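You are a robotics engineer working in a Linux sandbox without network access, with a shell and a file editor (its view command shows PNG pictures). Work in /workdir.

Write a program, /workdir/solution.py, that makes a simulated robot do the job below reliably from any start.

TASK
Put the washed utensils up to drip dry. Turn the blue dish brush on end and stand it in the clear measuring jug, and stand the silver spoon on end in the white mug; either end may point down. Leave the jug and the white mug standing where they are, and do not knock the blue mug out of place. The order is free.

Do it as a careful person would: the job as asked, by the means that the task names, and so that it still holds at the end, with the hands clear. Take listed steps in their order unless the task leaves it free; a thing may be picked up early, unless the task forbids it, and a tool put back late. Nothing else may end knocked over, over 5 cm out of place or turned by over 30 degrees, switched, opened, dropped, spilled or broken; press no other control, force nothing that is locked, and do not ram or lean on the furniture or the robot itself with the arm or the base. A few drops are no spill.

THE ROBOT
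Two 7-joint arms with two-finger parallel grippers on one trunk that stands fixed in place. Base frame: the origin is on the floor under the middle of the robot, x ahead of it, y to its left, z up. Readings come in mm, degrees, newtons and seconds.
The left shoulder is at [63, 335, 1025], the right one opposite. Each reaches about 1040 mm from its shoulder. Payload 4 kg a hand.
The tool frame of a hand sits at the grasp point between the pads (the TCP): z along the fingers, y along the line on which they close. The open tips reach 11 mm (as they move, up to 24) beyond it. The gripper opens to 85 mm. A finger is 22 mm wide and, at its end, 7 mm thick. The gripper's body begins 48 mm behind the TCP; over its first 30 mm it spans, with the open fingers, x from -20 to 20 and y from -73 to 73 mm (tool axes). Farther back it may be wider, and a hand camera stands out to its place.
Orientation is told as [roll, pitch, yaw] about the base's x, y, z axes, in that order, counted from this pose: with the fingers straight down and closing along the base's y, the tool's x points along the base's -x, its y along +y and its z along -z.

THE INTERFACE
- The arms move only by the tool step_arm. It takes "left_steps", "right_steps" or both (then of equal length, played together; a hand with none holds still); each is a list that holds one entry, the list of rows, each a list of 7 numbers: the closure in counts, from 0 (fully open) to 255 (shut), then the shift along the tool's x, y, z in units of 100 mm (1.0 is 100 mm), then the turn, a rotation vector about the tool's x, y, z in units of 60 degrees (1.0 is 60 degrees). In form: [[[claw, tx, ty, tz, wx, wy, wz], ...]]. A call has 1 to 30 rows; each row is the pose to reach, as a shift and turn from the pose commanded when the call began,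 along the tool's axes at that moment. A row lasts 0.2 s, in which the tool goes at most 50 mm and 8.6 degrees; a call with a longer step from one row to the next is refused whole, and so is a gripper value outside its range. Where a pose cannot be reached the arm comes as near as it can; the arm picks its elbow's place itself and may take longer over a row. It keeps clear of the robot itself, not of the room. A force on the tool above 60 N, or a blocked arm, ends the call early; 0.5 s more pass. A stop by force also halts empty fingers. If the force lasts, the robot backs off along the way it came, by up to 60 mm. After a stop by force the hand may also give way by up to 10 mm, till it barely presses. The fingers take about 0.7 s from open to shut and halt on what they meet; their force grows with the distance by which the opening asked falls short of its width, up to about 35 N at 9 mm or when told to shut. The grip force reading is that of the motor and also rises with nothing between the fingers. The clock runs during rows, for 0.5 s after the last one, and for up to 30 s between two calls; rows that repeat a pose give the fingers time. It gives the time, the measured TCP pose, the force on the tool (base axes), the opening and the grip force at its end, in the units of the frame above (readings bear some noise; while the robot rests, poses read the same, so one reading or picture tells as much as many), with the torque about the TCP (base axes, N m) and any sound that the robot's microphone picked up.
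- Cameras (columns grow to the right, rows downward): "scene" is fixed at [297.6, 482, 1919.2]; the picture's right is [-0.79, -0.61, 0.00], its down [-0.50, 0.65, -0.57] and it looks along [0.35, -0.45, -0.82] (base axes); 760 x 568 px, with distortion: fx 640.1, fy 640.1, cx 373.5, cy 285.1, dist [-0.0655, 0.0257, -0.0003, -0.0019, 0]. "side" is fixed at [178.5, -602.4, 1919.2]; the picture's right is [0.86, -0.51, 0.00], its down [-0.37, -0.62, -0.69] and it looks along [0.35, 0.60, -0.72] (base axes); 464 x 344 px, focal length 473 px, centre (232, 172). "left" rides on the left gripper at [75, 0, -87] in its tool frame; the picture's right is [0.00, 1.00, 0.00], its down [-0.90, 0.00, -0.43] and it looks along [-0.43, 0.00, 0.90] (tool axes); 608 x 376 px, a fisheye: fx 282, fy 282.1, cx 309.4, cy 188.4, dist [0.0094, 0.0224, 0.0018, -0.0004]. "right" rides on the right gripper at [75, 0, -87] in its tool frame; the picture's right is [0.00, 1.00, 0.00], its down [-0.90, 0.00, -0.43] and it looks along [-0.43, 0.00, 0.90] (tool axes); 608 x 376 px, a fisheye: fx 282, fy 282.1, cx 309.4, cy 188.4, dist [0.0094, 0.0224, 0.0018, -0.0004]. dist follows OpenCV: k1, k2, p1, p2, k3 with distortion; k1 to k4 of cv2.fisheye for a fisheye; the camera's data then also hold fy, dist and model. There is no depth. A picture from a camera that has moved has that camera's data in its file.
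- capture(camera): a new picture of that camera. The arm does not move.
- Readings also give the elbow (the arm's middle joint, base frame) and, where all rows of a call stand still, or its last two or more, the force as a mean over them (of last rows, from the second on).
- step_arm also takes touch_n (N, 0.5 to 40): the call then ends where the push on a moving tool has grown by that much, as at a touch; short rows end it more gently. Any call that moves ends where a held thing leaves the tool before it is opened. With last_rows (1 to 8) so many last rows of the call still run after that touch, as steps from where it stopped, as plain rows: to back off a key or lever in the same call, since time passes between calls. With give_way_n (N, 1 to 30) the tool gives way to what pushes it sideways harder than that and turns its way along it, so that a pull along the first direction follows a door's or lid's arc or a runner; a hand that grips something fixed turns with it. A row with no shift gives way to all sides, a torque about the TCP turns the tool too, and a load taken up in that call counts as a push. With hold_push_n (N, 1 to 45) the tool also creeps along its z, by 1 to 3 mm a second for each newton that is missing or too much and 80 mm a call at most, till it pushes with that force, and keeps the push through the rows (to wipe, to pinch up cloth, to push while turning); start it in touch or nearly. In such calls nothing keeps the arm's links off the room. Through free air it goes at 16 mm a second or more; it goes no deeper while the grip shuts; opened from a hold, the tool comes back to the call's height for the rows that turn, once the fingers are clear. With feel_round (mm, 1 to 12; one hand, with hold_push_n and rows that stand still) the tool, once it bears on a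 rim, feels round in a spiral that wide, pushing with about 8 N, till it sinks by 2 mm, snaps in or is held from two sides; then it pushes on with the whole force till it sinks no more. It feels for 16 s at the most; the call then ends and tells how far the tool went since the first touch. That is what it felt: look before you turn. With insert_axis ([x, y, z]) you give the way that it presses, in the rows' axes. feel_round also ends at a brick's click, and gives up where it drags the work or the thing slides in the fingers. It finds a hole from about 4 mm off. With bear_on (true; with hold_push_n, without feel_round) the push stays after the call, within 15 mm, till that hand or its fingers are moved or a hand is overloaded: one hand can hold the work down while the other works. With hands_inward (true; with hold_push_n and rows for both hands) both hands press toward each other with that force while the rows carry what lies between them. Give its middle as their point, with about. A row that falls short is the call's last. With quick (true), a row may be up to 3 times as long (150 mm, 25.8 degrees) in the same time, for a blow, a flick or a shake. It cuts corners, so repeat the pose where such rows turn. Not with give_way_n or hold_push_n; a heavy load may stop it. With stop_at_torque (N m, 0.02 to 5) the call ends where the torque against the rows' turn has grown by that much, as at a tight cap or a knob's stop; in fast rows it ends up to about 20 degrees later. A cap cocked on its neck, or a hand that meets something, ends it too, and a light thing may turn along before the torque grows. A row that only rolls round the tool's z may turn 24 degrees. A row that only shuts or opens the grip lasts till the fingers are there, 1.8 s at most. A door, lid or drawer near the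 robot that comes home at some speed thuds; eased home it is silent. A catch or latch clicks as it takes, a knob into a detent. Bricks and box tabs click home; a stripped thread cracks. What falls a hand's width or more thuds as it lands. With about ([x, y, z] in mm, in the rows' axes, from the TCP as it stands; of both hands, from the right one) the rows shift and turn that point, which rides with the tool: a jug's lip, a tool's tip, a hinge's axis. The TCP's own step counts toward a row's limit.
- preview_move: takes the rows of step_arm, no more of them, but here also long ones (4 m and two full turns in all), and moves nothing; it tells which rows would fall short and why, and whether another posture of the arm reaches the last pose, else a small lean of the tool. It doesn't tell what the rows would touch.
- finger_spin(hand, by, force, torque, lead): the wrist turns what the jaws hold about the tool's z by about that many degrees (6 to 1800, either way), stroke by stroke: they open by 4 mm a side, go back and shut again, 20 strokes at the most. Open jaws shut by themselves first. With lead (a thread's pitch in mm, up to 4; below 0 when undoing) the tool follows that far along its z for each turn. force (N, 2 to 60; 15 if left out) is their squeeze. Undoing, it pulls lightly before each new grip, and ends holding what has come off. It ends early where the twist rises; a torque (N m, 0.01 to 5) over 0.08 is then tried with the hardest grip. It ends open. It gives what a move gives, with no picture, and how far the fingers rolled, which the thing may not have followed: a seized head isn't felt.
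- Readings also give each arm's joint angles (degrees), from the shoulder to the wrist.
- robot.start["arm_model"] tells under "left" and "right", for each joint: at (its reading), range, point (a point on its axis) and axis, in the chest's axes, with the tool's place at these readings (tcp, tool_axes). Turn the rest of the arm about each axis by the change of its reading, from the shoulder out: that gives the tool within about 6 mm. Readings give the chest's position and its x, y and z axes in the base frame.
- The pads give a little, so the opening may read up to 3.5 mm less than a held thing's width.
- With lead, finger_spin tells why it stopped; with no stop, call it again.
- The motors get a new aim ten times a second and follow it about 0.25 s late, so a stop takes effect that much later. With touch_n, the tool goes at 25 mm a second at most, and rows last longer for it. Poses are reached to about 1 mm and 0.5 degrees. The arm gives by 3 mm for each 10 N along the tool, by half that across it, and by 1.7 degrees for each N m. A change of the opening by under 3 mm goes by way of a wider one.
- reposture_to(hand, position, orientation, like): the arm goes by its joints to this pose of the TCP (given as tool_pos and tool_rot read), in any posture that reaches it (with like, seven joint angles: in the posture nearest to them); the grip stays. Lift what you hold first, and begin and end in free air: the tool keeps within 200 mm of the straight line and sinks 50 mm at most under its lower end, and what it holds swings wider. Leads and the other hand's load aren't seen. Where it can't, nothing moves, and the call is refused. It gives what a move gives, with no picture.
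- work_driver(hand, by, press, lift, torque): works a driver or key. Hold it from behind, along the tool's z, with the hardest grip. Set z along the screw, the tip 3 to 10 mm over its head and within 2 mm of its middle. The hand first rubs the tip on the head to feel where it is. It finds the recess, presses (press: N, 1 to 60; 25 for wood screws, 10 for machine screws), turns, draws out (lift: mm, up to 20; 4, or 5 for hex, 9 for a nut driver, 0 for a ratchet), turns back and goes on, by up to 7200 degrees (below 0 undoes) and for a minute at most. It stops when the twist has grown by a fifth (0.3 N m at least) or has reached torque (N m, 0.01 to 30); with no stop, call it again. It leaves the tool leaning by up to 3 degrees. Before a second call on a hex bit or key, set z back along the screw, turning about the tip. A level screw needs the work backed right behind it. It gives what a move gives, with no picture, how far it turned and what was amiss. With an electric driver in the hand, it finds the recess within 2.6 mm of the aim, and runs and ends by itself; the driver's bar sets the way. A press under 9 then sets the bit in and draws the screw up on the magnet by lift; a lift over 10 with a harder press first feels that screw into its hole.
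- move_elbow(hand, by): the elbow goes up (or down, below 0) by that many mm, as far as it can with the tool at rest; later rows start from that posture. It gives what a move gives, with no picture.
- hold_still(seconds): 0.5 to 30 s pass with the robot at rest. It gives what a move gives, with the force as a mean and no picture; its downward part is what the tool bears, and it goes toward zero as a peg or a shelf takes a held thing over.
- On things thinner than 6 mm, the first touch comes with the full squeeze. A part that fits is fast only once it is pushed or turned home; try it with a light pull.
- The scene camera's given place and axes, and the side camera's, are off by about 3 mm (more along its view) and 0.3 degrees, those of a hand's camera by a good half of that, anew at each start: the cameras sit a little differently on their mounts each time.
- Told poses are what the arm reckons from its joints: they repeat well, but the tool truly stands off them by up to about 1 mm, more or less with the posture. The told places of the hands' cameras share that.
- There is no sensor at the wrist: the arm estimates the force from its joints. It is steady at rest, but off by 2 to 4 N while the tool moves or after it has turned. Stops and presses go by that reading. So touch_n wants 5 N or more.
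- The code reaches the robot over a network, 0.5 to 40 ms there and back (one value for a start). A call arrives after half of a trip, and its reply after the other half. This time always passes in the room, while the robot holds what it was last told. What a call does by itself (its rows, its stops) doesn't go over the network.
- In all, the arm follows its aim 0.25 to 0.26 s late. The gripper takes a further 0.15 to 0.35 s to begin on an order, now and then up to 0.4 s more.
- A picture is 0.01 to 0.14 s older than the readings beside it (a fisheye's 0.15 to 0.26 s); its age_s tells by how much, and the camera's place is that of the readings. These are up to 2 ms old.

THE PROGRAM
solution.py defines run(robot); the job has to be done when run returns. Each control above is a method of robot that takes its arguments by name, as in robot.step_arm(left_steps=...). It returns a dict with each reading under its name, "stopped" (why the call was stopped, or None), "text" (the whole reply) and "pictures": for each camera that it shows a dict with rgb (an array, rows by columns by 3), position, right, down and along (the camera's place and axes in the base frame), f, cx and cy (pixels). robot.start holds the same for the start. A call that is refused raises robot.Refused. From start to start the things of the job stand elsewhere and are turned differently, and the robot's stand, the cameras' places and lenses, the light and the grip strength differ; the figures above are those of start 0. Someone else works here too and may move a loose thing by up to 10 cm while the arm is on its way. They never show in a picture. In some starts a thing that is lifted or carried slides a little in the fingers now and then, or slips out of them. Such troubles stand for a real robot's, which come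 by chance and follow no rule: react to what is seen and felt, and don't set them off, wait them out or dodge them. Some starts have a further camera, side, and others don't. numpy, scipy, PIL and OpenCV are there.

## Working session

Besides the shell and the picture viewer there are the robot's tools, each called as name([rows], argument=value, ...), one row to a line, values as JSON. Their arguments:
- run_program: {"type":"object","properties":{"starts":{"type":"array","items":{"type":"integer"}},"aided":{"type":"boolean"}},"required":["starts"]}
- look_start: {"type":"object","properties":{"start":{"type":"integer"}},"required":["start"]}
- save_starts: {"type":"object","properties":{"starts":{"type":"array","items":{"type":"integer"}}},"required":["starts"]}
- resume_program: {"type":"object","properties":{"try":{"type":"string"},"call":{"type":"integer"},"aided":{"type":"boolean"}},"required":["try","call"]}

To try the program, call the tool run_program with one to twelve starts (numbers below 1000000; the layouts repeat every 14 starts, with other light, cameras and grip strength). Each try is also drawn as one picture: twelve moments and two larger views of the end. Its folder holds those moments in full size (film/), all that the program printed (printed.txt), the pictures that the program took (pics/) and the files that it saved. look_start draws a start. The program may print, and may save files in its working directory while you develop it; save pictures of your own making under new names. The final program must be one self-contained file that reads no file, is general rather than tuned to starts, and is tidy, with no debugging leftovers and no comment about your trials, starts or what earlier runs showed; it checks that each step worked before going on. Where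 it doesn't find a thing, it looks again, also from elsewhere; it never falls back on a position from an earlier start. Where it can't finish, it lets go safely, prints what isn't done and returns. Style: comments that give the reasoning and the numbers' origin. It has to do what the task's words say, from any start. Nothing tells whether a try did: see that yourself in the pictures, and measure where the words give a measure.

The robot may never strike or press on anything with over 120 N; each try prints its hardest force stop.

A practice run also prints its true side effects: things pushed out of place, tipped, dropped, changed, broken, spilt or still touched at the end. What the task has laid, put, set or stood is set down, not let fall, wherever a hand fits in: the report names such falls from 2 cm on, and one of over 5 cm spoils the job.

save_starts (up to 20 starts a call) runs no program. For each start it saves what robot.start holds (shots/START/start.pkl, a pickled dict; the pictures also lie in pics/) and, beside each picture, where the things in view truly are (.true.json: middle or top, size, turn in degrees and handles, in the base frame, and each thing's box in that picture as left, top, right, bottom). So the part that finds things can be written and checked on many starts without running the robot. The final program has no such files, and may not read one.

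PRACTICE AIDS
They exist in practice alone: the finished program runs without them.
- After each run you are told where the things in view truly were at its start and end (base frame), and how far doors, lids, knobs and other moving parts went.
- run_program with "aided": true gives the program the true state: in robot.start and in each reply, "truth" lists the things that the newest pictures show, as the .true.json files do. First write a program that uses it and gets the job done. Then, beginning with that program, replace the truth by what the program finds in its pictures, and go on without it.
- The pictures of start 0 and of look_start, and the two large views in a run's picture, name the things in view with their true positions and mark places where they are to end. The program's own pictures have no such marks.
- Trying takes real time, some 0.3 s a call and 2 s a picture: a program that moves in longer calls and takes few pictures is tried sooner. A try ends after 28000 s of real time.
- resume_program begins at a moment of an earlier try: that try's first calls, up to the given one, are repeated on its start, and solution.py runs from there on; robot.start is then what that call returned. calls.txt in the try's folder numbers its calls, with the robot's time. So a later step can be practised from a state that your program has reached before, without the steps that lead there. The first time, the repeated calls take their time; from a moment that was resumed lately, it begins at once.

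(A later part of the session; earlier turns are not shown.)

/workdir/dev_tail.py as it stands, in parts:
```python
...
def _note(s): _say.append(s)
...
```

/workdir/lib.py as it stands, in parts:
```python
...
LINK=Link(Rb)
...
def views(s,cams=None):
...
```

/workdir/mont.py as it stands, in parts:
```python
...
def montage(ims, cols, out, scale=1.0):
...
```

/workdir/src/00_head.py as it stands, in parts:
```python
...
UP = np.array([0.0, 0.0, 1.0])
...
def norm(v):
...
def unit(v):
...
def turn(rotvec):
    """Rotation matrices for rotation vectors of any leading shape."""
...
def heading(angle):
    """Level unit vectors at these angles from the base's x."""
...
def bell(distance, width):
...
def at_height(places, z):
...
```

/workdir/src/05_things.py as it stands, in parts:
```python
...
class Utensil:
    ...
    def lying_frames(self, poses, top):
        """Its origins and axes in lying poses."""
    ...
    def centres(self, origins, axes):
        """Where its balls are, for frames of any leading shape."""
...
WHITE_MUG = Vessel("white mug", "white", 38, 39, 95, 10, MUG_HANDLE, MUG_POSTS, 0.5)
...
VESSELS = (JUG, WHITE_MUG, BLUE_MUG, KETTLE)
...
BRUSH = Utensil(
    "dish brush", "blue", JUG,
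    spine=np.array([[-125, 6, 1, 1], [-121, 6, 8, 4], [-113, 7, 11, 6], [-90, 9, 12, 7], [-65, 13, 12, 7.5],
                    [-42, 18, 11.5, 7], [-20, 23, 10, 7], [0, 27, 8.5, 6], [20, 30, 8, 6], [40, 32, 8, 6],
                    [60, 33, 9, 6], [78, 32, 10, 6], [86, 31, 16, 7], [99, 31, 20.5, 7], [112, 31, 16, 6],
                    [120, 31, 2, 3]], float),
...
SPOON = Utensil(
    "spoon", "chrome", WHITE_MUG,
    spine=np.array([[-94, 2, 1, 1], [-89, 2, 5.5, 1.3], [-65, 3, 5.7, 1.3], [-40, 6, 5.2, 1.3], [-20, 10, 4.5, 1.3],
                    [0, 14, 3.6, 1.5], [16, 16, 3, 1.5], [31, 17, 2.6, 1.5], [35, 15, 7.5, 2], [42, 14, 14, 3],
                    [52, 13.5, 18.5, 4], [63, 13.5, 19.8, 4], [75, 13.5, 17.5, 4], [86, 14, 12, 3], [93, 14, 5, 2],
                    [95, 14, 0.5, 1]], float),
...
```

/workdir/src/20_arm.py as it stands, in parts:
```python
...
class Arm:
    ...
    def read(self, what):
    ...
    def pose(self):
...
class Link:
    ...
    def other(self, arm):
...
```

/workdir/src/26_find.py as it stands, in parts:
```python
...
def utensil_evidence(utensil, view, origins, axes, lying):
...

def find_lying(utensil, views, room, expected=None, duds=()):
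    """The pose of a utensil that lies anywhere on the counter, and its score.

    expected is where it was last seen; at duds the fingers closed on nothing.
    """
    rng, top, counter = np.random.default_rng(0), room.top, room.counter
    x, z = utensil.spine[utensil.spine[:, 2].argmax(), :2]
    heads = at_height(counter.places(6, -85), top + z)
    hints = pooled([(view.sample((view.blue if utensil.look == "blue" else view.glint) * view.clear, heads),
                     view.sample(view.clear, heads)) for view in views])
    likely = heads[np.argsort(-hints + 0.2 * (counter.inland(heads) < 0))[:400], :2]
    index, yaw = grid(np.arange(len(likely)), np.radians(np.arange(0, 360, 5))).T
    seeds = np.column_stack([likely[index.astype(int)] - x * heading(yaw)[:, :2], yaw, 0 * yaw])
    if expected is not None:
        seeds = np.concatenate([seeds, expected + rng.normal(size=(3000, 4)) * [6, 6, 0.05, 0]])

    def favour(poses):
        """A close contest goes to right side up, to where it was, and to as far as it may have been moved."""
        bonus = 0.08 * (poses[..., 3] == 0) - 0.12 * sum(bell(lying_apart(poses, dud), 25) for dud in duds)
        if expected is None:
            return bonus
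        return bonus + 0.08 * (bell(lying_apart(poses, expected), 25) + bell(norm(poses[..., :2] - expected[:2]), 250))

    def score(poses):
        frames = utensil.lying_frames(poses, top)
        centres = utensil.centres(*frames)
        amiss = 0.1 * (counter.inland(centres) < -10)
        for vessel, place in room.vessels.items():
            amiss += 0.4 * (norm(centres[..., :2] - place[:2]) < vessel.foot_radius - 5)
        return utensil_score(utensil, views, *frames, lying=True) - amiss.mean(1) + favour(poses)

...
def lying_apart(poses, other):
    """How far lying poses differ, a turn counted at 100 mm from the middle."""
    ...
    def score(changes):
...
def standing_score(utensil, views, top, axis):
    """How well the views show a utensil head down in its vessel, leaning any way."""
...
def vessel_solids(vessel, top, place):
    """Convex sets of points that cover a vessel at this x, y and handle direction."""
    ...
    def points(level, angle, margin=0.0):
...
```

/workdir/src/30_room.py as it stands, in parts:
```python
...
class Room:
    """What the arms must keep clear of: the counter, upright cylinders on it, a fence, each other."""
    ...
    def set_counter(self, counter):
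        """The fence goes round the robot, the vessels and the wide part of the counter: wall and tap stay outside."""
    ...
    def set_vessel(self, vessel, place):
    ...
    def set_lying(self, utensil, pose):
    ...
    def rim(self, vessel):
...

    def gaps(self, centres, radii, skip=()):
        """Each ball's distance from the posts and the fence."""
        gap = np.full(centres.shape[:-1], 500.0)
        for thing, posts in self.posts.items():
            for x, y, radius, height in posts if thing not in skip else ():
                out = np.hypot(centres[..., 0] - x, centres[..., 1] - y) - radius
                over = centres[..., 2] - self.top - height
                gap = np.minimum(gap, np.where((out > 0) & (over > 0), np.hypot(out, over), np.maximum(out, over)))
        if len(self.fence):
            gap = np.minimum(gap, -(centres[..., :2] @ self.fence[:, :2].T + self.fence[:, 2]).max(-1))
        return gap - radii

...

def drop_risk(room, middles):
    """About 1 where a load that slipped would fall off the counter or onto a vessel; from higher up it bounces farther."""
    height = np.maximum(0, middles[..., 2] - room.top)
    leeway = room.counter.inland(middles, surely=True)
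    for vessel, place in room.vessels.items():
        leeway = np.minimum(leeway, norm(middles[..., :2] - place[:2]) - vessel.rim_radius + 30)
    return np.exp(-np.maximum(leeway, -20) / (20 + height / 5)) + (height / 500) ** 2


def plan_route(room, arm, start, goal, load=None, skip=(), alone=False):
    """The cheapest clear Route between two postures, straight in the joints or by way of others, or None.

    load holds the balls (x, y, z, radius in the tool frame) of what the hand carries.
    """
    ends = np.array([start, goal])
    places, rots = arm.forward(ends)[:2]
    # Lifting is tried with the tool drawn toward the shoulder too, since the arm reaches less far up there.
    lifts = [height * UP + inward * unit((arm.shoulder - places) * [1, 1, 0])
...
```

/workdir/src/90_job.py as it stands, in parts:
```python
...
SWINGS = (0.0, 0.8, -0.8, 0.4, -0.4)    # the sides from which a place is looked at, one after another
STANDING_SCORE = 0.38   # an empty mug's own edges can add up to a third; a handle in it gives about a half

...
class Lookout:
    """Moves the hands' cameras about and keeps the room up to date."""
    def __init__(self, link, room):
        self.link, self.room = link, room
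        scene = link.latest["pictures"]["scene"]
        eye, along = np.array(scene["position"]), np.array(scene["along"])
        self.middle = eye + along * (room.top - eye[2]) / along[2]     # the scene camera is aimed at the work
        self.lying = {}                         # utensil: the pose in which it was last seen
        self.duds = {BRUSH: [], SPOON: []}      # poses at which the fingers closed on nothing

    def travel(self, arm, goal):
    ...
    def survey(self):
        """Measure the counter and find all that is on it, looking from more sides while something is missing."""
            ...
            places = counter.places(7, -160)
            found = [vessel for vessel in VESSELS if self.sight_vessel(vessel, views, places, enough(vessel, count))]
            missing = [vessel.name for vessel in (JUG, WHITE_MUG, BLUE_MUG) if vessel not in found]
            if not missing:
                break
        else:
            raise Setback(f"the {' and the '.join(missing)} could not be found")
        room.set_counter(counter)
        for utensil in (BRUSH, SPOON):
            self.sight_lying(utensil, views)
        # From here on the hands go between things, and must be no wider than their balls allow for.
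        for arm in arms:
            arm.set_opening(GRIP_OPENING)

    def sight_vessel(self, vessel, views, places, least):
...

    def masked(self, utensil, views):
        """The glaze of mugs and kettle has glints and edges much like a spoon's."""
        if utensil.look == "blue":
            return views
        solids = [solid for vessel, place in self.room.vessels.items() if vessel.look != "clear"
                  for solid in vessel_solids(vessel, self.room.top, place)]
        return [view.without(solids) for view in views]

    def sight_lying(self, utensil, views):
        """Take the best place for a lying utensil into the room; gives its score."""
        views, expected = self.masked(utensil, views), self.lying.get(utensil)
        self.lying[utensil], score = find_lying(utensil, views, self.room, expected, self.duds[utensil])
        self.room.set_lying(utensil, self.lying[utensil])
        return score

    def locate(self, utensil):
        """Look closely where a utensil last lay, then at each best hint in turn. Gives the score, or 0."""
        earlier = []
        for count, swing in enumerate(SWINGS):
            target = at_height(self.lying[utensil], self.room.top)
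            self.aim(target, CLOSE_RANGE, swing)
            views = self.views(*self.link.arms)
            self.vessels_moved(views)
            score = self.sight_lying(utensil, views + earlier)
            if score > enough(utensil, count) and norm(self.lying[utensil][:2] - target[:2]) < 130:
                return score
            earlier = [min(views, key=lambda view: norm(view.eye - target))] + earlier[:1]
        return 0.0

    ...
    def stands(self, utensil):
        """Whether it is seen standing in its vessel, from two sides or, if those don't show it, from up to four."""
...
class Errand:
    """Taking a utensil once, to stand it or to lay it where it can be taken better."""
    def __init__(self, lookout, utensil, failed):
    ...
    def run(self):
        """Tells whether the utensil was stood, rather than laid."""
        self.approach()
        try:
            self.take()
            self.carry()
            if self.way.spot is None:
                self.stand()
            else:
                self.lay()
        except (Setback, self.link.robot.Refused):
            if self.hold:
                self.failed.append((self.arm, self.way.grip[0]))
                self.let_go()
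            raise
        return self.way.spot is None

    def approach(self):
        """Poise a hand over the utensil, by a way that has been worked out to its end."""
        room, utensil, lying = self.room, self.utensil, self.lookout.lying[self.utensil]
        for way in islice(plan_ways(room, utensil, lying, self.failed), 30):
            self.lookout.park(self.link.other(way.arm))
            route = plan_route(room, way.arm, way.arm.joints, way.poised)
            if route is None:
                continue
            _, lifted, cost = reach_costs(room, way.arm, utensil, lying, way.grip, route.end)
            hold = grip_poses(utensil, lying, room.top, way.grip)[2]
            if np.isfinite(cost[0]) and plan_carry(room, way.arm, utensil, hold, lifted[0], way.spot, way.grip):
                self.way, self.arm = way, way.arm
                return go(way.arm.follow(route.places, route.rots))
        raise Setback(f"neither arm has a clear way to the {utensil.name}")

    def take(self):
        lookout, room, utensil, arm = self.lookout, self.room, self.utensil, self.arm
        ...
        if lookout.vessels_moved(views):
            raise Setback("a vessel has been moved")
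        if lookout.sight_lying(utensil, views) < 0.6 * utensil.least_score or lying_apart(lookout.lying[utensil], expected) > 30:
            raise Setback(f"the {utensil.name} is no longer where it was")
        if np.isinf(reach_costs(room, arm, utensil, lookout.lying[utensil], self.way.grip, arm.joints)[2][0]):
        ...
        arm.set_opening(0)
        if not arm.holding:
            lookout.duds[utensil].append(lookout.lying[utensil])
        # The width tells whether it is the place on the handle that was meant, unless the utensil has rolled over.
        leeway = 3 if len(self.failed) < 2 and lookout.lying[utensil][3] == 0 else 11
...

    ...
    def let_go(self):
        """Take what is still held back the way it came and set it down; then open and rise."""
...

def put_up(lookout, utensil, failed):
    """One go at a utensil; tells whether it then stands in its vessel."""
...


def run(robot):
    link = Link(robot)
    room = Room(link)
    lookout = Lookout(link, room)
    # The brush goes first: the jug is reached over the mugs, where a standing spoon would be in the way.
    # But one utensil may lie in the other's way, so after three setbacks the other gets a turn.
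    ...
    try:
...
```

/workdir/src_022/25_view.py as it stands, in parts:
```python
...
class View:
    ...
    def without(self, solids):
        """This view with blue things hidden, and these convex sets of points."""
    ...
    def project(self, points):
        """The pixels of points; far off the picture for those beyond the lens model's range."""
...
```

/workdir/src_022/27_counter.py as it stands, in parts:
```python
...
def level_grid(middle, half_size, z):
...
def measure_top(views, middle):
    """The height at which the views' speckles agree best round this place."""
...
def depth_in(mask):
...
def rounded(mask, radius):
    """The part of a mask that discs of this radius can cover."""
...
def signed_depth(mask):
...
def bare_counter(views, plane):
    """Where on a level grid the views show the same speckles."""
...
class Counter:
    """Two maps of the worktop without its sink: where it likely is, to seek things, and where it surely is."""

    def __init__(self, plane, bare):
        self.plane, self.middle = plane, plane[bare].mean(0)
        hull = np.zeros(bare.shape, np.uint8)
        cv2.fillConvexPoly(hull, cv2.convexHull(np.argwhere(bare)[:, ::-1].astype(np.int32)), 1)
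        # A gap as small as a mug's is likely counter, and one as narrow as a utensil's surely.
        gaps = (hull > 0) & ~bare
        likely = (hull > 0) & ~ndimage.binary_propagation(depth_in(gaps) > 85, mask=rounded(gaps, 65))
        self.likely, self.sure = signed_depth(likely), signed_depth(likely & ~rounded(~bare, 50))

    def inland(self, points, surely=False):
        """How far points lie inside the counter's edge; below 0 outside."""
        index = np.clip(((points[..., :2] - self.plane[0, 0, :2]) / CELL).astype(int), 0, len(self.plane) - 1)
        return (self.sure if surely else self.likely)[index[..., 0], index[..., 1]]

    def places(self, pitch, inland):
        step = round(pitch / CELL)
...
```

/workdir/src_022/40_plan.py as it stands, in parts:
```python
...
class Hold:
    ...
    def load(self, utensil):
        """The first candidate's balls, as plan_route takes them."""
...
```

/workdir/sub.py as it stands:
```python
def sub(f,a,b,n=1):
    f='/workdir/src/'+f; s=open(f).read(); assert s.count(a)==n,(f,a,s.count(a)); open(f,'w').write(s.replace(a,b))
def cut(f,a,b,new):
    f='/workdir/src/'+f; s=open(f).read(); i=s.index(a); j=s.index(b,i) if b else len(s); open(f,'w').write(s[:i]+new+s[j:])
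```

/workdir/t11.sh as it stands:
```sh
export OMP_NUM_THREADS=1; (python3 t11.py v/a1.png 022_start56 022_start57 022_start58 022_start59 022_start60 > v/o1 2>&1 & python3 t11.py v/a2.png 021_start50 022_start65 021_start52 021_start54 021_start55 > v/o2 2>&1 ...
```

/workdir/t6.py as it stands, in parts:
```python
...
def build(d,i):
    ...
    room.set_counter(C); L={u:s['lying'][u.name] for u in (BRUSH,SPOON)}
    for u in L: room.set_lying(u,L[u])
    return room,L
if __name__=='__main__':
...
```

View /workdir/v/a.png

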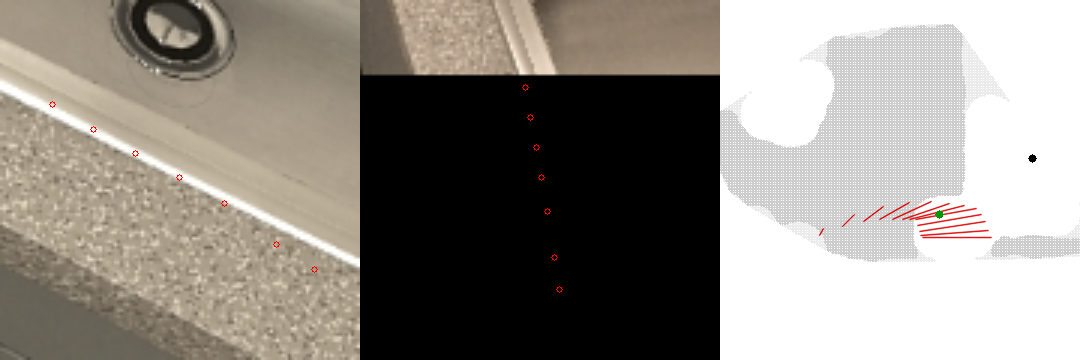

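```bash
cd /workdir && cat > e39.py <<'EOF'
from lib import *
from t6 import build
import os
VS={v.name:v for v in VESSELS}
def room_of(f,d):
    c='v/room_%s.pkl'%f
    if not os.path.exists(c):
        V=[v for s in d if s['tag']=='survey' for v in views(s)]; T=d[0]['truth']; mid=np.mean([T[k]['centre'] for k in('dish brush','blue mug','measuring jug')],0); mid[2]=912
        plane=level_grid(mid,620,measure_top(V,mid)); pickle.dump((mid,plane[0,0,2],bare_counter(V,plane)),open(c,'wb'))
    mid,z,bare=pickle.load(open(c,'rb')); room=Room(LINK); room.top=910; room.counter=Counter(level_grid(mid,620,z),bare); return room
def mask(room,V):
    solids=[s for v,q in room.vessels.items() if v.look!='clear' for s in vessel_solids(v,910,q)]; return [v.without(solids) for v in V]
def serr(u,t,p):
    o,A=u.lying_frames(p,910.); e=(o+A[:,2]*t['size'][2]/2-t['centre'])@turn(UP*p[2]); return '%3.0f/%3.0f'%tuple(e[:2])
if __name__=='__main__':
  for f in sorted(glob.glob('runs/02[34]_start*'))[int(sys.argv[1])::2]:
    f=f[5:]; d=pickle.load(open('runs/%s/data.pkl'%f,'rb')); room=room_of(f,d); n={BRUSH:0,SPOON:0}
    for i,s in enumerate(d):
        if s['tag']!='take': continue
        for nme,p in s['vessels'].items(): room.set_vessel(VS[nme],p)
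        V=views(s); place=s['latest'][V[0].camera+'_tool_pos']
        u=min((BRUSH,SPOON),key=lambda u:norm(s['lying'][u.name][:2]-place[:2])+(999 if s['truth'][u.name]['centre'][2]>960 else 0)); t=s['truth'][u.name]; n[u]+=1
        if n[u]>2: continue
        W=mask(room,V) if u is SPOON else V; ex=s['lying'][u.name]; arm=LINK.arms[V[0].camera=='right']
        out='%s %-12s:%-3d side%2d prior %s'%(u.name[0],f,i,np.sign(arm.pose[1][:,0]@heading(ex[2])),serr(u,t,ex))
        for X in (W,W[:1]):
            p,sc=find_lying(u,X,room,ex); out+=' | %.2f %s'%(sc,serr(u,t,p))
        print(out,flush=True)
EOF
export OMP_NUM_THREADS=1; (python3 e39.py 0 > v/o1 2>&1 & python3 e39.py 1 > v/o2 2>&1; wait); cat v/o1 v/o2 | sort
```

```text
d 023_start61 :10  side-1 prior  -5/ -0 | 0.57  -5/  0 | 0.58 -15/  1
d 023_start61 :7   side-1 prior  -2/  1 | 0.58  -6/  0 | 0.59 -15/ -0
d 023_start62 :10  side-1 prior  -4/  1 | 0.66  -2/ -1 | 0.61  -1/ -3
d 023_start62 :7   side 1 prior  -5/ -2 | 0.73  -2/ -1 | 0.77  -2/ -2
d 023_start63 :10  side-1 prior  -3/ -2 | 0.77  -4/ -3 | 0.79  -8/ -3
d 023_start63 :7   side-1 prior  75/-59 | 0.80  -1/ -4 | 0.47 -33/  5
d 023_start64 :7   side-1 prior  -4/  0 | 0.54  -3/ -0 | 0.61  -1/  0
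d 023_start66 :7   side-1 prior  -7/ -1 | 0.78   4/ -3 | 0.45   9/  3
d 023_start67 :7   side-1 prior  -1/ -2 | 0.44   4/ -9 | 0.59 -13/ -0
d 023_start68 :7   side-1 prior   0/  3 | 0.51   7/ -2 | 0.54   6/ -2
d 023_start69 :10  side-1 prior  -3/  1 | 0.55  -3/ -2 | 0.57  -1/ -2
d 023_start69 :7   side 1 prior  -4/ -5 | 0.51  -2/ -1 | 0.75  -2/ -1
d 024_start46 :10  side-1 prior  -3/ -5 | 0.67  -9/ -1 | 0.57 -12/ -0
d 024_start46 :7   side-1 prior  -3/ -2 | 0.53  -6/ -3 | 0.59   2/ -1
d 024_start61 :7   side-1 prior  -3/  1 | 0.56  -6/  0 | 0.59 -15/ -0
d 024_start62 :10  side 1 prior  -7/ -5 | 0.75  -3/ -1 | 0.77  -3/ -2
d 024_start62 :7   side 1 prior  51/-36 | 0.72  -3/ -0 | 0.31  -4/  2
d 024_start70 :10  side-1 prior  -5/ -2 | 0.53  -6/ -4 | 0.58   2/ -2
d 024_start70 :7   side-1 prior  -4/ -2 | 0.60   2/ -3 | 0.78  -6/ -2
d 024_start71 :7   side-1 prior  -4/ -1 | 0.73   2/ -2 | 0.58 -14/ -2
d 024_start72 :10  side-1 prior  -2/ -1 | 0.80   1/ -1 | 0.46  11/  1
d 024_start72 :7   side 1 prior  64/-54 | 0.73  -0/ -2 | 0.18  -2/  8
d 024_start73 :10  side-1 prior  -3/  0 | 0.66   0/  0 | 0.68  -2/ -1
d 024_start73 :7   side-1 prior  -3/ -0 | 0.62   1/ -1 | 0.56 -14/ -1
d 024_start79 :8   side-1 prior -14/ 10 | 0.46 -10/ 10 | 0.58 -15/ -0
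s 023_start61 :20  side 1 prior -10/  1 | 0.39   0/ -1 | 0.57   1/ -1
s 023_start62 :20  side 1 prior  -4/ -2 | 0.36   1/  1 | 0.54   1/  1
s 023_start62 :23  side 1 prior  -1/ -3 | 0.47   0/ -1 | 0.51   0/  0
s 023_start63 :20  side 1 prior  -1/ -0 | 0.43   1/  1 | 0.50   0/  1
s 023_start63 :23  side 1 prior  -2/ -1 | 0.42   0/  1 | 0.50  -0/  1
s 023_start64 :14  side 1 prior  -3/  1 | 0.46  -3/  1 | 0.53   2/  1
s 023_start66 :14  side 1 prior  -0/ -2 | 0.27  -1/  2 | 0.39  -1/  2
s 023_start67 :14  side 1 prior   3/  0 | 0.42   3/ -1 | 0.53   2/ -0
s 023_start68 :14  side 1 prior   5/-63 | 0.42   0/ -5 | 0.54   1/  1
s 023_start68 :17  side 1 prior  -0/ -5 | 0.43   1/  1 | 0.46   0/  1
s 023_start69 :17  side 1 prior   0/  1 | 0.37   0/  3 | 0.45   0/  3
s 024_start46 :16  side 1 prior  -2/ -0 | 0.47   1/  0 | 0.52   1/  0
s 024_start61 :14  side 1 prior  -6/  1 | 0.36  -1/ -1 | 0.52  -1/ -1
s 024_start62 :20  side 1 prior  -3/ -3 | 0.37   0/  1 | 0.56   0/  1
s 024_start70 :17  side 1 prior   3/  1 | 0.50   4/  0 | 0.47   4/  0
s 024_start71 :14  side 1 prior  -0/ -2 | 0.52  -2/ -1 | 0.50   1/ -1
s 024_start71 :17  side 1 prior   0/ -2 | 0.51  -1/ -1 | 0.48  -1/ -1
s 024_start72 :17  side 1 prior  -5/ -2 | 0.43   1/  0 | 0.44   1/  0
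s 024_start73 :20  side 1 prior  -1/ -1 | 0.29  -1/ -1 | 0.41   1/ -0
s 024_start79 :15  side 1 prior   4/  0 | 0.41   2/ -0 | 0.54   1/  0
s 024_start79 :20  side 1 prior   4/ -2 | 0.41   3/ -1 | 0.54  -1/  0
```

```bash
cd /workdir && cat > e40.py <<'EOF'
from e39 import *
hands=lambda V:[v for v in V if v.fisheye]
for f in (sorted(glob.glob('runs/02[1234]_start*')))[int(sys.argv[1])::2]:
    f=f[5:]; d=pickle.load(open('runs/%s/data.pkl'%f,'rb')); room=Room(LINK); room.top=910; out='%-12s'%f; i=0; neg=0
    while i<len(d)-1:
        s=d[i]; i+=1
        if 'white mug' not in s['vessels'] or 'spoon' not in s['truth']: continue
        for nme,p in d[i]['vessels'].items(): room.set_vessel(VS[nme],p)
        if s['tag']=='stands' and d[i]['tag']=='stands':
            V=views(s)+views(d[i]); i+=1
            ray=unit(room.rim(WHITE_MUG)-V[0].eye)@V[0].axes[2]
            if ray<0.99: continue
            W=mask(room,V); up=s['truth']['spoon']['centre'][2]>960
            out+=' | %s all %.2f hands %.2f'%('POS' if up else 'neg',standing_score(SPOON,W,910,room.vessels[WHITE_MUG]),standing_score(SPOON,hands(W),910,room.vessels[WHITE_MUG]))
    print(out,flush=True)
EOF
cat > e41.py <<'EOF'
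from e39 import *
hands=lambda V:[v for v in V if v.fisheye]
f='024_start73'; d=pickle.load(open('runs/%s/data.pkl'%f,'rb')); room=room_of(f,d)
for i in (22,23,24,26,28,30):
    s=d[i]
    for nme,p in s['vessels'].items(): room.set_vessel(VS[nme],p)
    p,sc=find_lying(SPOON,hands(mask(room,views(s))),room,s['lying']['spoon']); print(i,s['tag'],p.round(1),round(sc,2))
for f in sorted(glob.glob('runs/02[34]_start*')):
    f=f[5:]; d=pickle.load(open('runs/%s/data.pkl'%f,'rb')); room=room_of(f,d)
    I=[i for i,s in enumerate(d) if s['tag']=='locate' and d[i+1]['tag']=='take' and norm(np.array(d[i+1]['latest'][list(d[i+1]['pics'])[0]+'_tool_pos'][:2])-d[i+1]['lying']['spoon'][:2])<50][:1] if f!='024_start73' else [19]
    for i in I:
        s=d[i]
        for nme,p in s['vessels'].items(): room.set_vessel(VS[nme],p)
        W=mask(room,views(s)); print(f,i,[(round(sc,2),serr(SPOON,s['truth']['spoon'],p)) for X in (W,hands(W)) for p,sc in [find_lying(SPOON,X,room)]],flush=True)
EOF
export OMP_NUM_THREADS=1; (python3 e40.py 0 > v/o1 2>&1 & python3 e40.py 1 > v/o2 2>&1; wait); cat v/o1 v/o2 | sort; python3 e41.py
```

```text
021_start43  | POS all 0.55 hands 0.49
021_start50  | POS all 0.58 hands 0.49
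021_start51  | POS all 0.40 hands 0.34
021_start52  | POS all 0.42 hands 0.40
021_start53 
021_start54  | POS all 0.41 hands 0.53
021_start55  | POS all 0.48 hands 0.00
022_start53  | neg all 0.33 hands 0.14 | POS all 0.65 hands 0.63
022_start56  | neg all 0.12 hands 0.14 | POS all 0.59 hands 0.65 | POS all 0.60 hands 0.63
022_start57  | neg all 0.32 hands 0.23 | POS all 0.54 hands 0.63
022_start58  | neg all 0.34 hands 0.26 | POS all 0.57 hands 0.61
022_start59  | neg all 0.11 hands 0.16 | POS all 0.56 hands 0.62
022_start60  | neg all 0.09 hands 0.14 | POS all 0.56 hands 0.63
022_start65  | neg all 0.21 hands 0.17 | POS all 0.44 hands 0.48
023_start61  | POS all 0.49 hands 0.52
023_start62  | POS all 0.54 hands 0.57
023_start63  | POS all 0.43 hands 0.61
023_start64  | POS all 0.52 hands 0.60
023_start66  | POS all 0.58 hands 0.66
023_start67  | POS all 0.55 hands 0.68
023_start68  | POS all 0.53 hands 0.66
023_start69  | POS all 0.46 hands 0.63
024_start46  | POS all 0.49 hands 0.67 | POS all 0.51 hands 0.67
024_start61  | POS all 0.39 hands 0.65
024_start62  | POS all 0.49 hands 0.54
024_start70  | POS all 0.57 hands 0.68
024_start71  | POS all 0.57 hands 0.68
024_start72  | POS all 0.53 hands 0.56
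024_start73 
024_start79 
22 locate [1043.9   79.5    2.1    0. ] 0.33
23 locate [1072.9   24.     4.7    0. ] 0.47
24 locate [1075.2   23.9    4.7    0. ] 0.52
26 locate [1068.9   23.3    4.7    0. ] 0.48
28 locate [1070.3   19.6    4.7    0. ] 0.47
30 locate [1070.3   19.6    4.7    0. ] 0.45
023_start61 19 [(np.float64(0.4), '-10/  1'), (np.float64(0.52), ' -0/  0')]
023_start62 19 [(np.float64(0.45), ' -4/ -3'), (np.float64(0.51), ' -4/ -1')]
023_start63 19 [(np.float64(0.46), '  2/  0'), (np.float64(0.5), ' -2/ -1')]
023_start64 13 [(np.float64(0.44), ' -1/  1'), (np.float64(0.45), ' -4/  0')]
023_start66 13 [(np.float64(0.39), ' -0/ -2'), (np.float64(0.5), ' -4/ -2')]
023_start67 13 [(np.float64(0.4), '  3/  0'), (np.float64(0.46), '  3/  1')]
023_start68 13 [(np.float64(0.39), ' -3/ -2'), (np.float64(0.38), ' -8/  1')]
023_start69 16 [(np.float64(0.45), ' -1/  1'), (np.float64(0.57), ' -0/  0')]
024_start46 15 [(np.float64(0.51), ' -2/ -0'), (np.float64(0.55), ' -3/ -1')]
024_start61 13 [(np.float64(0.41), ' -8/  1'), (np.float64(0.52), ' -1/  0')]
024_start62 19 [(np.float64(0.46), ' -3/ -3'), (np.float64(0.53), ' -4/ -2')]
024_start70 16 [(np.float64(0.47), '  4/  1'), (np.float64(0.51), '  3/  1')]
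024_start71 13 [(np.float64(0.52), ' -3/ -2'), (np.float64(0.53), '  2/ -2')]
024_start72 16 [(np.float64(0.48), '  1/ -3'), (np.float64(0.52), '  1/ -3')]
024_start73 19 [(np.float64(0.39), ' -1/ -1'), (np.float64(0.5), ' -0/ -1')]
024_start79 14 [(np.float64(0.39), '  4/ -0'), (np.float64(0.52), '  1/  1')]
```

```bash
cd /workdir && cat > e42.py <<'EOF'
from e39 import *
f='024_start73'; d=pickle.load(open('runs/%s/data.pkl'%f,'rb')); room=room_of(f,d); ims=[]
s=d[24]
for nme,p in s['vessels'].items(): room.set_vessel(VS[nme],p)
room.set_counter(room.counter)
V=views(s)[:2]; W=mask(room,V)
p,sc=find_lying(SPOON,W,room,s['lying']['spoon']); c=SPOON.centres(*SPOON.lying_frames(p,910)); print(room.counter.inland(c),room.counter.inland(c,True),-(c[:,:2]@room.fence[:,:2].T+room.fence[:,2]).max(-1))
for v,w in zip(V,W):
    print(np.round(utensil_evidence(SPOON,w,*SPOON.lying_frames(p[None],910),True),2).ravel())
    im=np.ascontiguousarray(v.rgb[...,::-1])
    for q in v.project(c): cv2.circle(im,tuple(int(x) for x in q),2,(0,0,255),1)
    ims.append(im)
montage(ims,2,'v/a.png')
EOF
python3 e42.py
```

```text
[-49.15039  -36.356594 -28.393799 -21.968998 -17.1814    -9.993799
  -4.      ] [-50.39999  -36.756596 -32.       -32.       -30.       -24.768997
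  -8.7876  ] [-53.45385513 -41.59749966 -30.31104131 -23.06458694 -16.89682549
  -9.64447441  -4.67601861]
[0. 0. 0. 0.]
[0.68 0.68 1.   1.  ]
```

View /workdir/v/a.png

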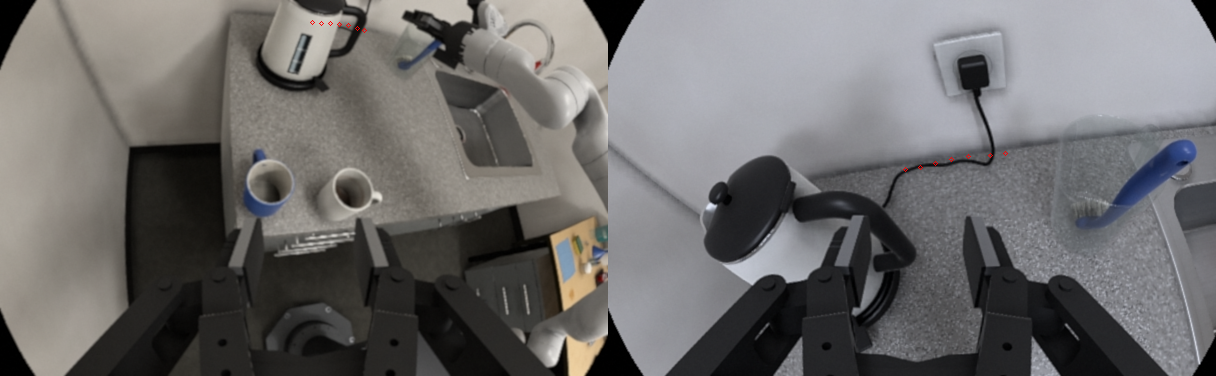

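```bash
cd /workdir && cat > ed.py <<'EOF'
from sub import *
cut('26_find.py','def find_lying','    hints = pooled','''def find_lying(utensil, views, room, expected, within):
    """The pose of a utensil that lies on the counter, and its score. expected is where it was last seen, or None."""
    rng, top, counter = np.random.default_rng(0), room.top, room.counter
    x, z = utensil.spine[utensil.spine[:, 2].argmax(), :2]
    # Where utensils lie close together they hide the counter, and the map has a hole.
    heads = at_height(counter.places(6, -120), top + z)
    if expected is not None:
        heads = heads[norm(heads[:, :2] - expected[:2]) < within + x]
''')
cut('26_find.py','        bonus = 0.08 * (poses','    def score(poses)','''        bonus = poses[..., 3] == 0
        if expected is not None:
            bonus = bonus + bell(lying_apart(poses, expected), 25) + bell(norm(poses[..., :2] - expected[:2]), 250)
        return 0.08 * bonus

''')
sub('26_find.py','''        amiss = 0.1 * (counter.inland(centres) < -10)
''','''        amiss = 0.1 * (counter.inland(centres) < -10) + 0.2 * (room.fence_gaps(centres) < 0)
''')
sub('30_room.py','''        gap = np.full(centres.shape[:-1], 500.0)
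''','''        gap = self.fence_gaps(centres)
''')
sub('30_room.py','''        if len(self.fence):
            gap = np.minimum(gap, -(centres[..., :2] @ self.fence[:, :2].T + self.fence[:, 2]).max(-1))
''','')
sub('30_room.py','''    def gaps(self, centres''','''    def fence_gaps(self, points):
        return -(points[..., :2] @ self.fence[:, :2].T + self.fence[:, 2]).max(-1, initial=-500.0)

    def gaps(self, centres''')
cut('30_room.py','def drop_risk','def plan_route','''def drop_risk(room, middles):
    """About 1 where a load that slipped would fall off the counter or onto a vessel.

    It may bounce aside, and the farther the higher it falls from.
    """
    height = np.maximum(0, middles[..., 2] - room.top)
    leeway = room.counter.inland(middles, surely=True)
    for vessel, place in room.vessels.items():
        leeway = np.minimum(leeway, norm(middles[..., :2] - place[:2]) - vessel.rim_radius + 30)
    return np.exp(-np.maximum(0, leeway) / (10 + height / 2)) + np.maximum(0, -leeway) / 50 + (height / 500) ** 2


''')
cut('27_counter.py','    def __init__(self, plane, bare)','    def inland','''    def __init__(self, plane, bare):
        self.plane, self.bare, self.middle = plane, bare, plane[bare].mean(0)
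        corners = cv2.convexHull(np.argwhere(bare)[:, ::-1].astype(np.int32))
        self.hull = cv2.fillConvexPoly(np.zeros(bare.shape, np.uint8), corners, 1) > 0
        # A gap as small as a mug's is likely counter, and one as narrow as a utensil's surely.
        gaps = self.hull & ~bare
        likely = self.hull & ~ndimage.binary_propagation(depth_in(gaps) > 85, mask=rounded(gaps, 65))
        self.likely, self.sure = signed_depth(likely), signed_depth(likely & ~rounded(~bare, 50))

    def under(self, points):
        """This counter, with the patches that things lying at these points hide from the speckle match."""
        hidden = (norm(self.plane[:, :, None, :2] - points[:, :2]) < 35).any(-1)
        return Counter(self.plane, self.bare | hidden & self.hull)

''')
sub('90_job.py','''        self.duds = {BRUSH: [], SPOON: []}      # poses at which the fingers closed on nothing
''','')
sub('90_job.py','''        self.lying = {}                         # utensil''','''        self.lying = {}     # utensil''')
sub('90_job.py','''        if not arm.holding:
            lookout.duds[utensil].append(lookout.lying[utensil])
''','')
cut('90_job.py','    def masked(self','    def locate(self','''    def telling(self, utensil, views):
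        """The views, or parts of them, that tell of a utensil.

        The fixed cameras may be off by more than a spoon's handle is wide, and the glaze of mugs and kettle has
        glints and edges much like a spoon's.
        """
        if utensil.look == "blue":
            return views
        solids = [solid for vessel, place in self.room.vessels.items() if vessel.look != "clear"
                  for solid in vessel_solids(vessel, self.room.top, place)]
        by_hand = [view for view in views if view.camera not in self.link.fixed_cameras]
        return [view.without(solids) for view in by_hand or views]

    def sight_lying(self, utensil, views, within=np.inf):
        """Take the best place for a lying utensil, within this distance of its last, into the room; gives its score."""
        views, expected = self.telling(utensil, views), self.lying.get(utensil)
        self.lying[utensil], score = find_lying(utensil, views, self.room, expected, within)
        self.room.set_lying(utensil, self.lying[utensil])
        return score

''')
sub('90_job.py','self.masked(utensil, views)','self.telling(utensil, views)')
sub('90_job.py','''        for utensil in (BRUSH, SPOON):
            self.sight_lying(utensil, views)
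''','''        for utensil in (BRUSH, SPOON):
            if utensil not in room.standing:
                self.lying.pop(utensil, None)
                if self.sight_lying(utensil, views) > utensil.least_score:
                    room.set_counter(room.counter.under(np.array(room.posts[utensil])))
''')
sub('90_job.py','''        if lookout.sight_lying(utensil, views) < 0.6 * utensil.least_score or lying_apart(lookout.lying[utensil], expected) > 30:
''','''        score = lookout.sight_lying(utensil, views, within=120)
        if score < 0.7 * utensil.least_score or lying_apart(lookout.lying[utensil], expected) > 30:
''')
sub('90_job.py','''            if self.hold:
                self.failed.append((self.arm, self.way.grip[0]))
                self.let_go()
''','''            self.failed.append((self.arm, self.way.grip[0]))
            if self.hold:
                self.let_go()
''')
sub('90_job.py','''STANDING_SCORE = 0.38   # an empty mug's own edges can add up to a third; a handle in it gives about a half''','''STANDING_SCORE = 0.38   # an empty mug's own edges can add up to a quarter; a handle in it gives over a half''')
cut('90_job.py','    # The brush goes first','    try:\n        lookout.park','''    setbacks, failed, standing, surveyed = {BRUSH: 0, SPOON: 0}, {BRUSH: [], SPOON: []}, [], False
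    for _ in range(MOST_GOES):
        waiting = [utensil for utensil in setbacks if utensil not in standing]
        if not waiting:
            break
        # The brush goes first: the jug is reached over the mugs, where a standing spoon would be in the way.
        # But one utensil may lie in the other's way, so after three setbacks the other gets a turn.
        utensil = min(waiting, key=lambda utensil: setbacks[utensil] // 3)
        try:
            if not surveyed:
                lookout.survey()
                surveyed = True
            if put_up(lookout, utensil, failed[utensil]):
                # Work on this one might have upset the other.
                standing = [other for other in standing if lookout.stands(other)] + [utensil]
        except (Setback, robot.Refused) as setback:
            print(f"Setback: {setback}")
            setbacks[utensil] += 1
            # So many setbacks may come of something misread, so then all is sought afresh.
            surveyed = surveyed and setbacks[utensil] % 3 > 0
''')
sub('90_job.py','''def put_up(lookout''','''MOST_GOES = 20


def put_up(lookout''')
sub('90_job.py','''    room = Room(link)
    lookout = Lookout(link, room)
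''','''    lookout = Lookout(link, Room(link))
''')
EOF
python3 ed.py; grep -n "within" src/*.py
cat > e43.py <<'EOF'
# survey regression for the utensils, and routes with the patched map
from e39 import *
for f in sorted(glob.glob('runs/02[01234]_start*'))[int(sys.argv[1])::2]:
    f=f[5:]; d=pickle.load(open('runs/%s/data.pkl'%f,'rb'))
    S=[s for s in d if s['tag']=='survey']
    if len(S)==len(d): continue
    room=room_of(f,d); V=[v for s in S for v in views(s)]; s=d[len(S)]
    for nme,p in s['vessels'].items(): room.set_vessel(VS[nme],p)
    room.set_counter(room.counter); out=f
    for u in (BRUSH,SPOON):
        p,sc=find_lying(u,V if u is BRUSH else mask(room,V),room,None,np.inf); room.set_lying(u,p); P=np.array(room.posts[u]); b=room.counter.inland(P,True).mean()
        room.set_counter(room.counter.under(P)); out+=' | %.2f %s in %3.0f>%3.0f'%(sc,serr(u,S[-1]['truth'][u.name],p),b,room.counter.inland(P,True).mean())
    print(out,flush=True)
EOF
export OMP_NUM_THREADS=1; (python3 e43.py 0 > v/o1 2>&1 & python3 e43.py 1 > v/o2 2>&1; wait); cat v/o1 v/o2 | sort
```

```text
src/26_find.py:70:def find_lying(utensil, views, room, expected, within):
src/26_find.py:77:        heads = heads[norm(heads[:, :2] - expected[:2]) < within + x]
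src/90_job.py:144:    def sight_lying(self, utensil, views, within=np.inf):
src/90_job.py:145:        """Take the best place for a lying utensil, within this distance of its last, into the room; gives its score."""
src/90_job.py:147:        self.lying[utensil], score = find_lying(utensil, views, self.room, expected, within)
src/90_job.py:230:        score = lookout.sight_lying(utensil, views, within=120)
020_start42 | 0.82  -7/ -2 in  43> 71 | 0.47  -2/  4 in  11> 36
020_start44 | 0.88  -3/ -0 in  85> 85 | 0.40  -2/ -2 in -15> 34
020_start45 | 0.80  -2/ -1 in  30> 70 | 0.40   1/ -2 in -34> 33
020_start46 | 0.79  -2/ -0 in 103>103 | 0.54  -1/ -2 in  35> 46
020_start47 | 0.80  -1/ -2 in  82> 82 | 0.51   1/ -2 in  31> 45
020_start48 | 0.84  -4/ -2 in 114>114 | 0.48  -4/ -2 in  16> 38
020_start49 | 0.78  -1/ -1 in  81> 87 | 0.41  -3/ -1 in -22> 26
021_start43 | 0.86  -3/  0 in  77> 88 | 0.49   2/ -2 in  42> 53
021_start50 | 0.84  -2/ -1 in 102>102 | 0.51  -5/  1 in  22> 46
021_start51 | 0.74  -2/ -3 in 104>104 | 0.44   1/  5 in -24> 10
021_start52 | 0.86  -4/ -1 in  69> 73 | 0.55  -2/ -1 in  -6> 29
021_start54 | 0.86  -3/ -2 in  46> 79 | 0.58  -2/  2 in  19> 48
021_start55 | 0.91  -2/ -1 in  95> 95 | 0.54  -1/ -1 in  51> 58
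022_start53 | 0.55  -2/ -1 in 126>126 | 0.51   2/  2 in  52> 87
022_start56 | 0.71  -6/ -2 in  39> 68 | 0.49  -1/  4 in -12> 28
022_start57 | 0.85  -5/ -1 in  77> 86 | 0.52  -0/ -0 in  39> 51
022_start58 | 0.84  -4/  0 in  84> 84 | 0.38  -2/ -3 in -27> 34
022_start59 | 0.86  -2/  0 in  34> 73 | 0.41  -3/ -2 in -34> 34
022_start60 | 0.81  -4/ -1 in 102>102 | 0.55   1/ -1 in  40> 50
022_start65 | 0.71  -3/ -1 in 120>120 | 0.50   1/  2 in -20> 10
023_start61 | 0.85  -3/ -1 in  83> 83 | 0.53  -5/ -1 in  33> 45
023_start62 | 0.81  -5/ -2 in 118>118 | 0.51   1/ -3 in  16> 39
023_start63 | 0.82  -3/  0 in  83> 88 | 0.44   2/ -3 in -22> 29
023_start64 | 0.85  -3/  0 in 103>103 | 0.44 -11/  1 in  27> 54
023_start66 | 0.69  -5/ -1 in  72> 76 | 0.46  -2/ -3 in   5> 29
023_start67 | 0.83  -2/ -0 in 126>126 | 0.49   1/  1 in  50> 86
023_start68 | 0.83  -0/ -1 in  43> 80 | 0.50  -2/ -1 in  19> 47
023_start69 | 0.84  -4/ -2 in  93> 93 | 0.58  -1/  0 in  41> 54
024_start46 | 0.81  -2/ -0 in 102>102 | 0.55  -2/ -2 in  37> 47
024_start61 | 0.84  -3/ -1 in  83> 83 | 0.53  -3/ -1 in  32> 46
024_start62 | 0.81  -5/ -2 in 115>115 | 0.52   1/ -2 in  15> 39
024_start70 | 0.74  -5/ -0 in  32> 70 | 0.48   0/  4 in -11> 30
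024_start71 | 0.81  -4/  1 in  76> 87 | 0.46   5/ -2 in  30> 52
024_start72 | 0.83  -4/  1 in  82> 82 | 0.36  -0/ -3 in -23> 34
024_start73 | 0.84  -5/  1 in  32> 71 | 0.42   2/ -4 in -34> 34
024_start79 | 0.85  -4/ -1 in 114>114 | 0.57   1/  2 in -20> 12
```

```bash
cd /workdir && cat > ed.py <<'EOF'
from sub import *
sub('90_job.py','''        self.approach()
        try:
            self.take()
''','''        try:
            self.approach()
            self.take()
''')
sub('90_job.py','''            self.failed.append((self.arm, self.way.grip[0]))
''','''            if self.way:
                self.failed.append((self.arm, self.way.grip[0]))
''')
EOF
python3 ed.py
python3 - <<'EOF'
s=open('/workdir/t6.py').read()
s=s.replace("    for u in L: room.set_lying(u,L[u])\n","    for u in L: room.set_lying(u,L[u]); room.set_counter(room.counter.under(np.array(room.posts[u])))\n")
open('/workdir/t6.py','w').write(s)
s=open('/workdir/dev_tail.py').read()
s+='''
_lg=Errand.let_go
def _let_go(s):
    if s.trail and not s.arm.holding:
        p,R=s.arm.pose; c=p+s.hold.load(s.utensil)[:,:3]@R.T; _lg(s); s.lookout.views(s.arm); t=_T.get(s.utensil.name)
        _note('SLIP h%.0f/%.0f in%.0f%s'%(c[:,2].min()-910,c[:,2].max()-910,s.room.counter.inland(c.mean(0),True),' went%.0f'%norm(c.mean(0)[:2]-t['centre'][:2]) if t else ''))
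    else: _lg(s)
Errand.let_go=_let_go
'''
open('/workdir/dev_tail.py','w').write(s)
EOF
sed -i 's/022_start56 022_start57 022_start58 022_start59 022_start60/024_start73 024_start72 024_start71 022_start59 024_start70/; s/021_start50 022_start65 021_start52 021_start54 021_start55/021_start50 024_start79 023_start63 023_start66 022_start58/' t11.sh; sh t11.sh; sh mk.sh
```

```text
024_start73 | d h[52, 78, 92, 189] in[130, 172, 152, 159] | s h[41, 69, 42, 136] in[53, 111, 106, 178]
024_start72 | d h[49, 155, 220, 128] in[133, 171, 180, 182] | d h[44, 78, 109, 191] in[164, 182, 213, 210] | s h[55, 98, 41, 77] in[46, 20, 54, 106]
024_start71 | d h[50, 153, 171, 233] in[133, 10, 90, 180] | s h[43, 55, 43, 120] in[64, 94, 100, 112]
022_start59 | d h[51, 78, 91, 188] in[134, 174, 155, 169] | s h[41, 68, 43, 137] in[56, 113, 106, 177]
024_start70 | d h[50, 155, 148, 111] in[66, 85, 142, 196] | d h[61, 133, 139, 231] in[200, 196, 232, 198] | s h[41, 86, 46, 180] in[52, 176, 189, 188]
risk brush 0.594 spoon 0.543
021_start50 | d h[49, 110, 170, 232] in[104, 140, 142, 238] | s h[48, 66, 139, 165] in[52, 72, 62, 17]
024_start79 | d h[43, 58, 97, 186] in[184, 194, 178, 158] | s h[48, 80, 110, 174] in[18, 70, 140, 128]
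023_start63 | d h[52, 94, 103, 186] in[143, 166, 173, 154] | s h[41, 78, 42, 134] in[46, 126, 100, 188]
023_start66 | d h[50, 145, 256, 246] in[132, 170, 161, 92] | s h[50, 45, 43, 120] in[38, 62, 114, 126]
022_start58 | d h[49, 155, 220, 128] in[133, 171, 183, 183] | d h[44, 78, 110, 194] in[164, 181, 213, 204] | s h[55, 98, 41, 77] in[48, 20, 56, 104]
risk brush 0.641 spoon 0.737
1782 solution.py
```

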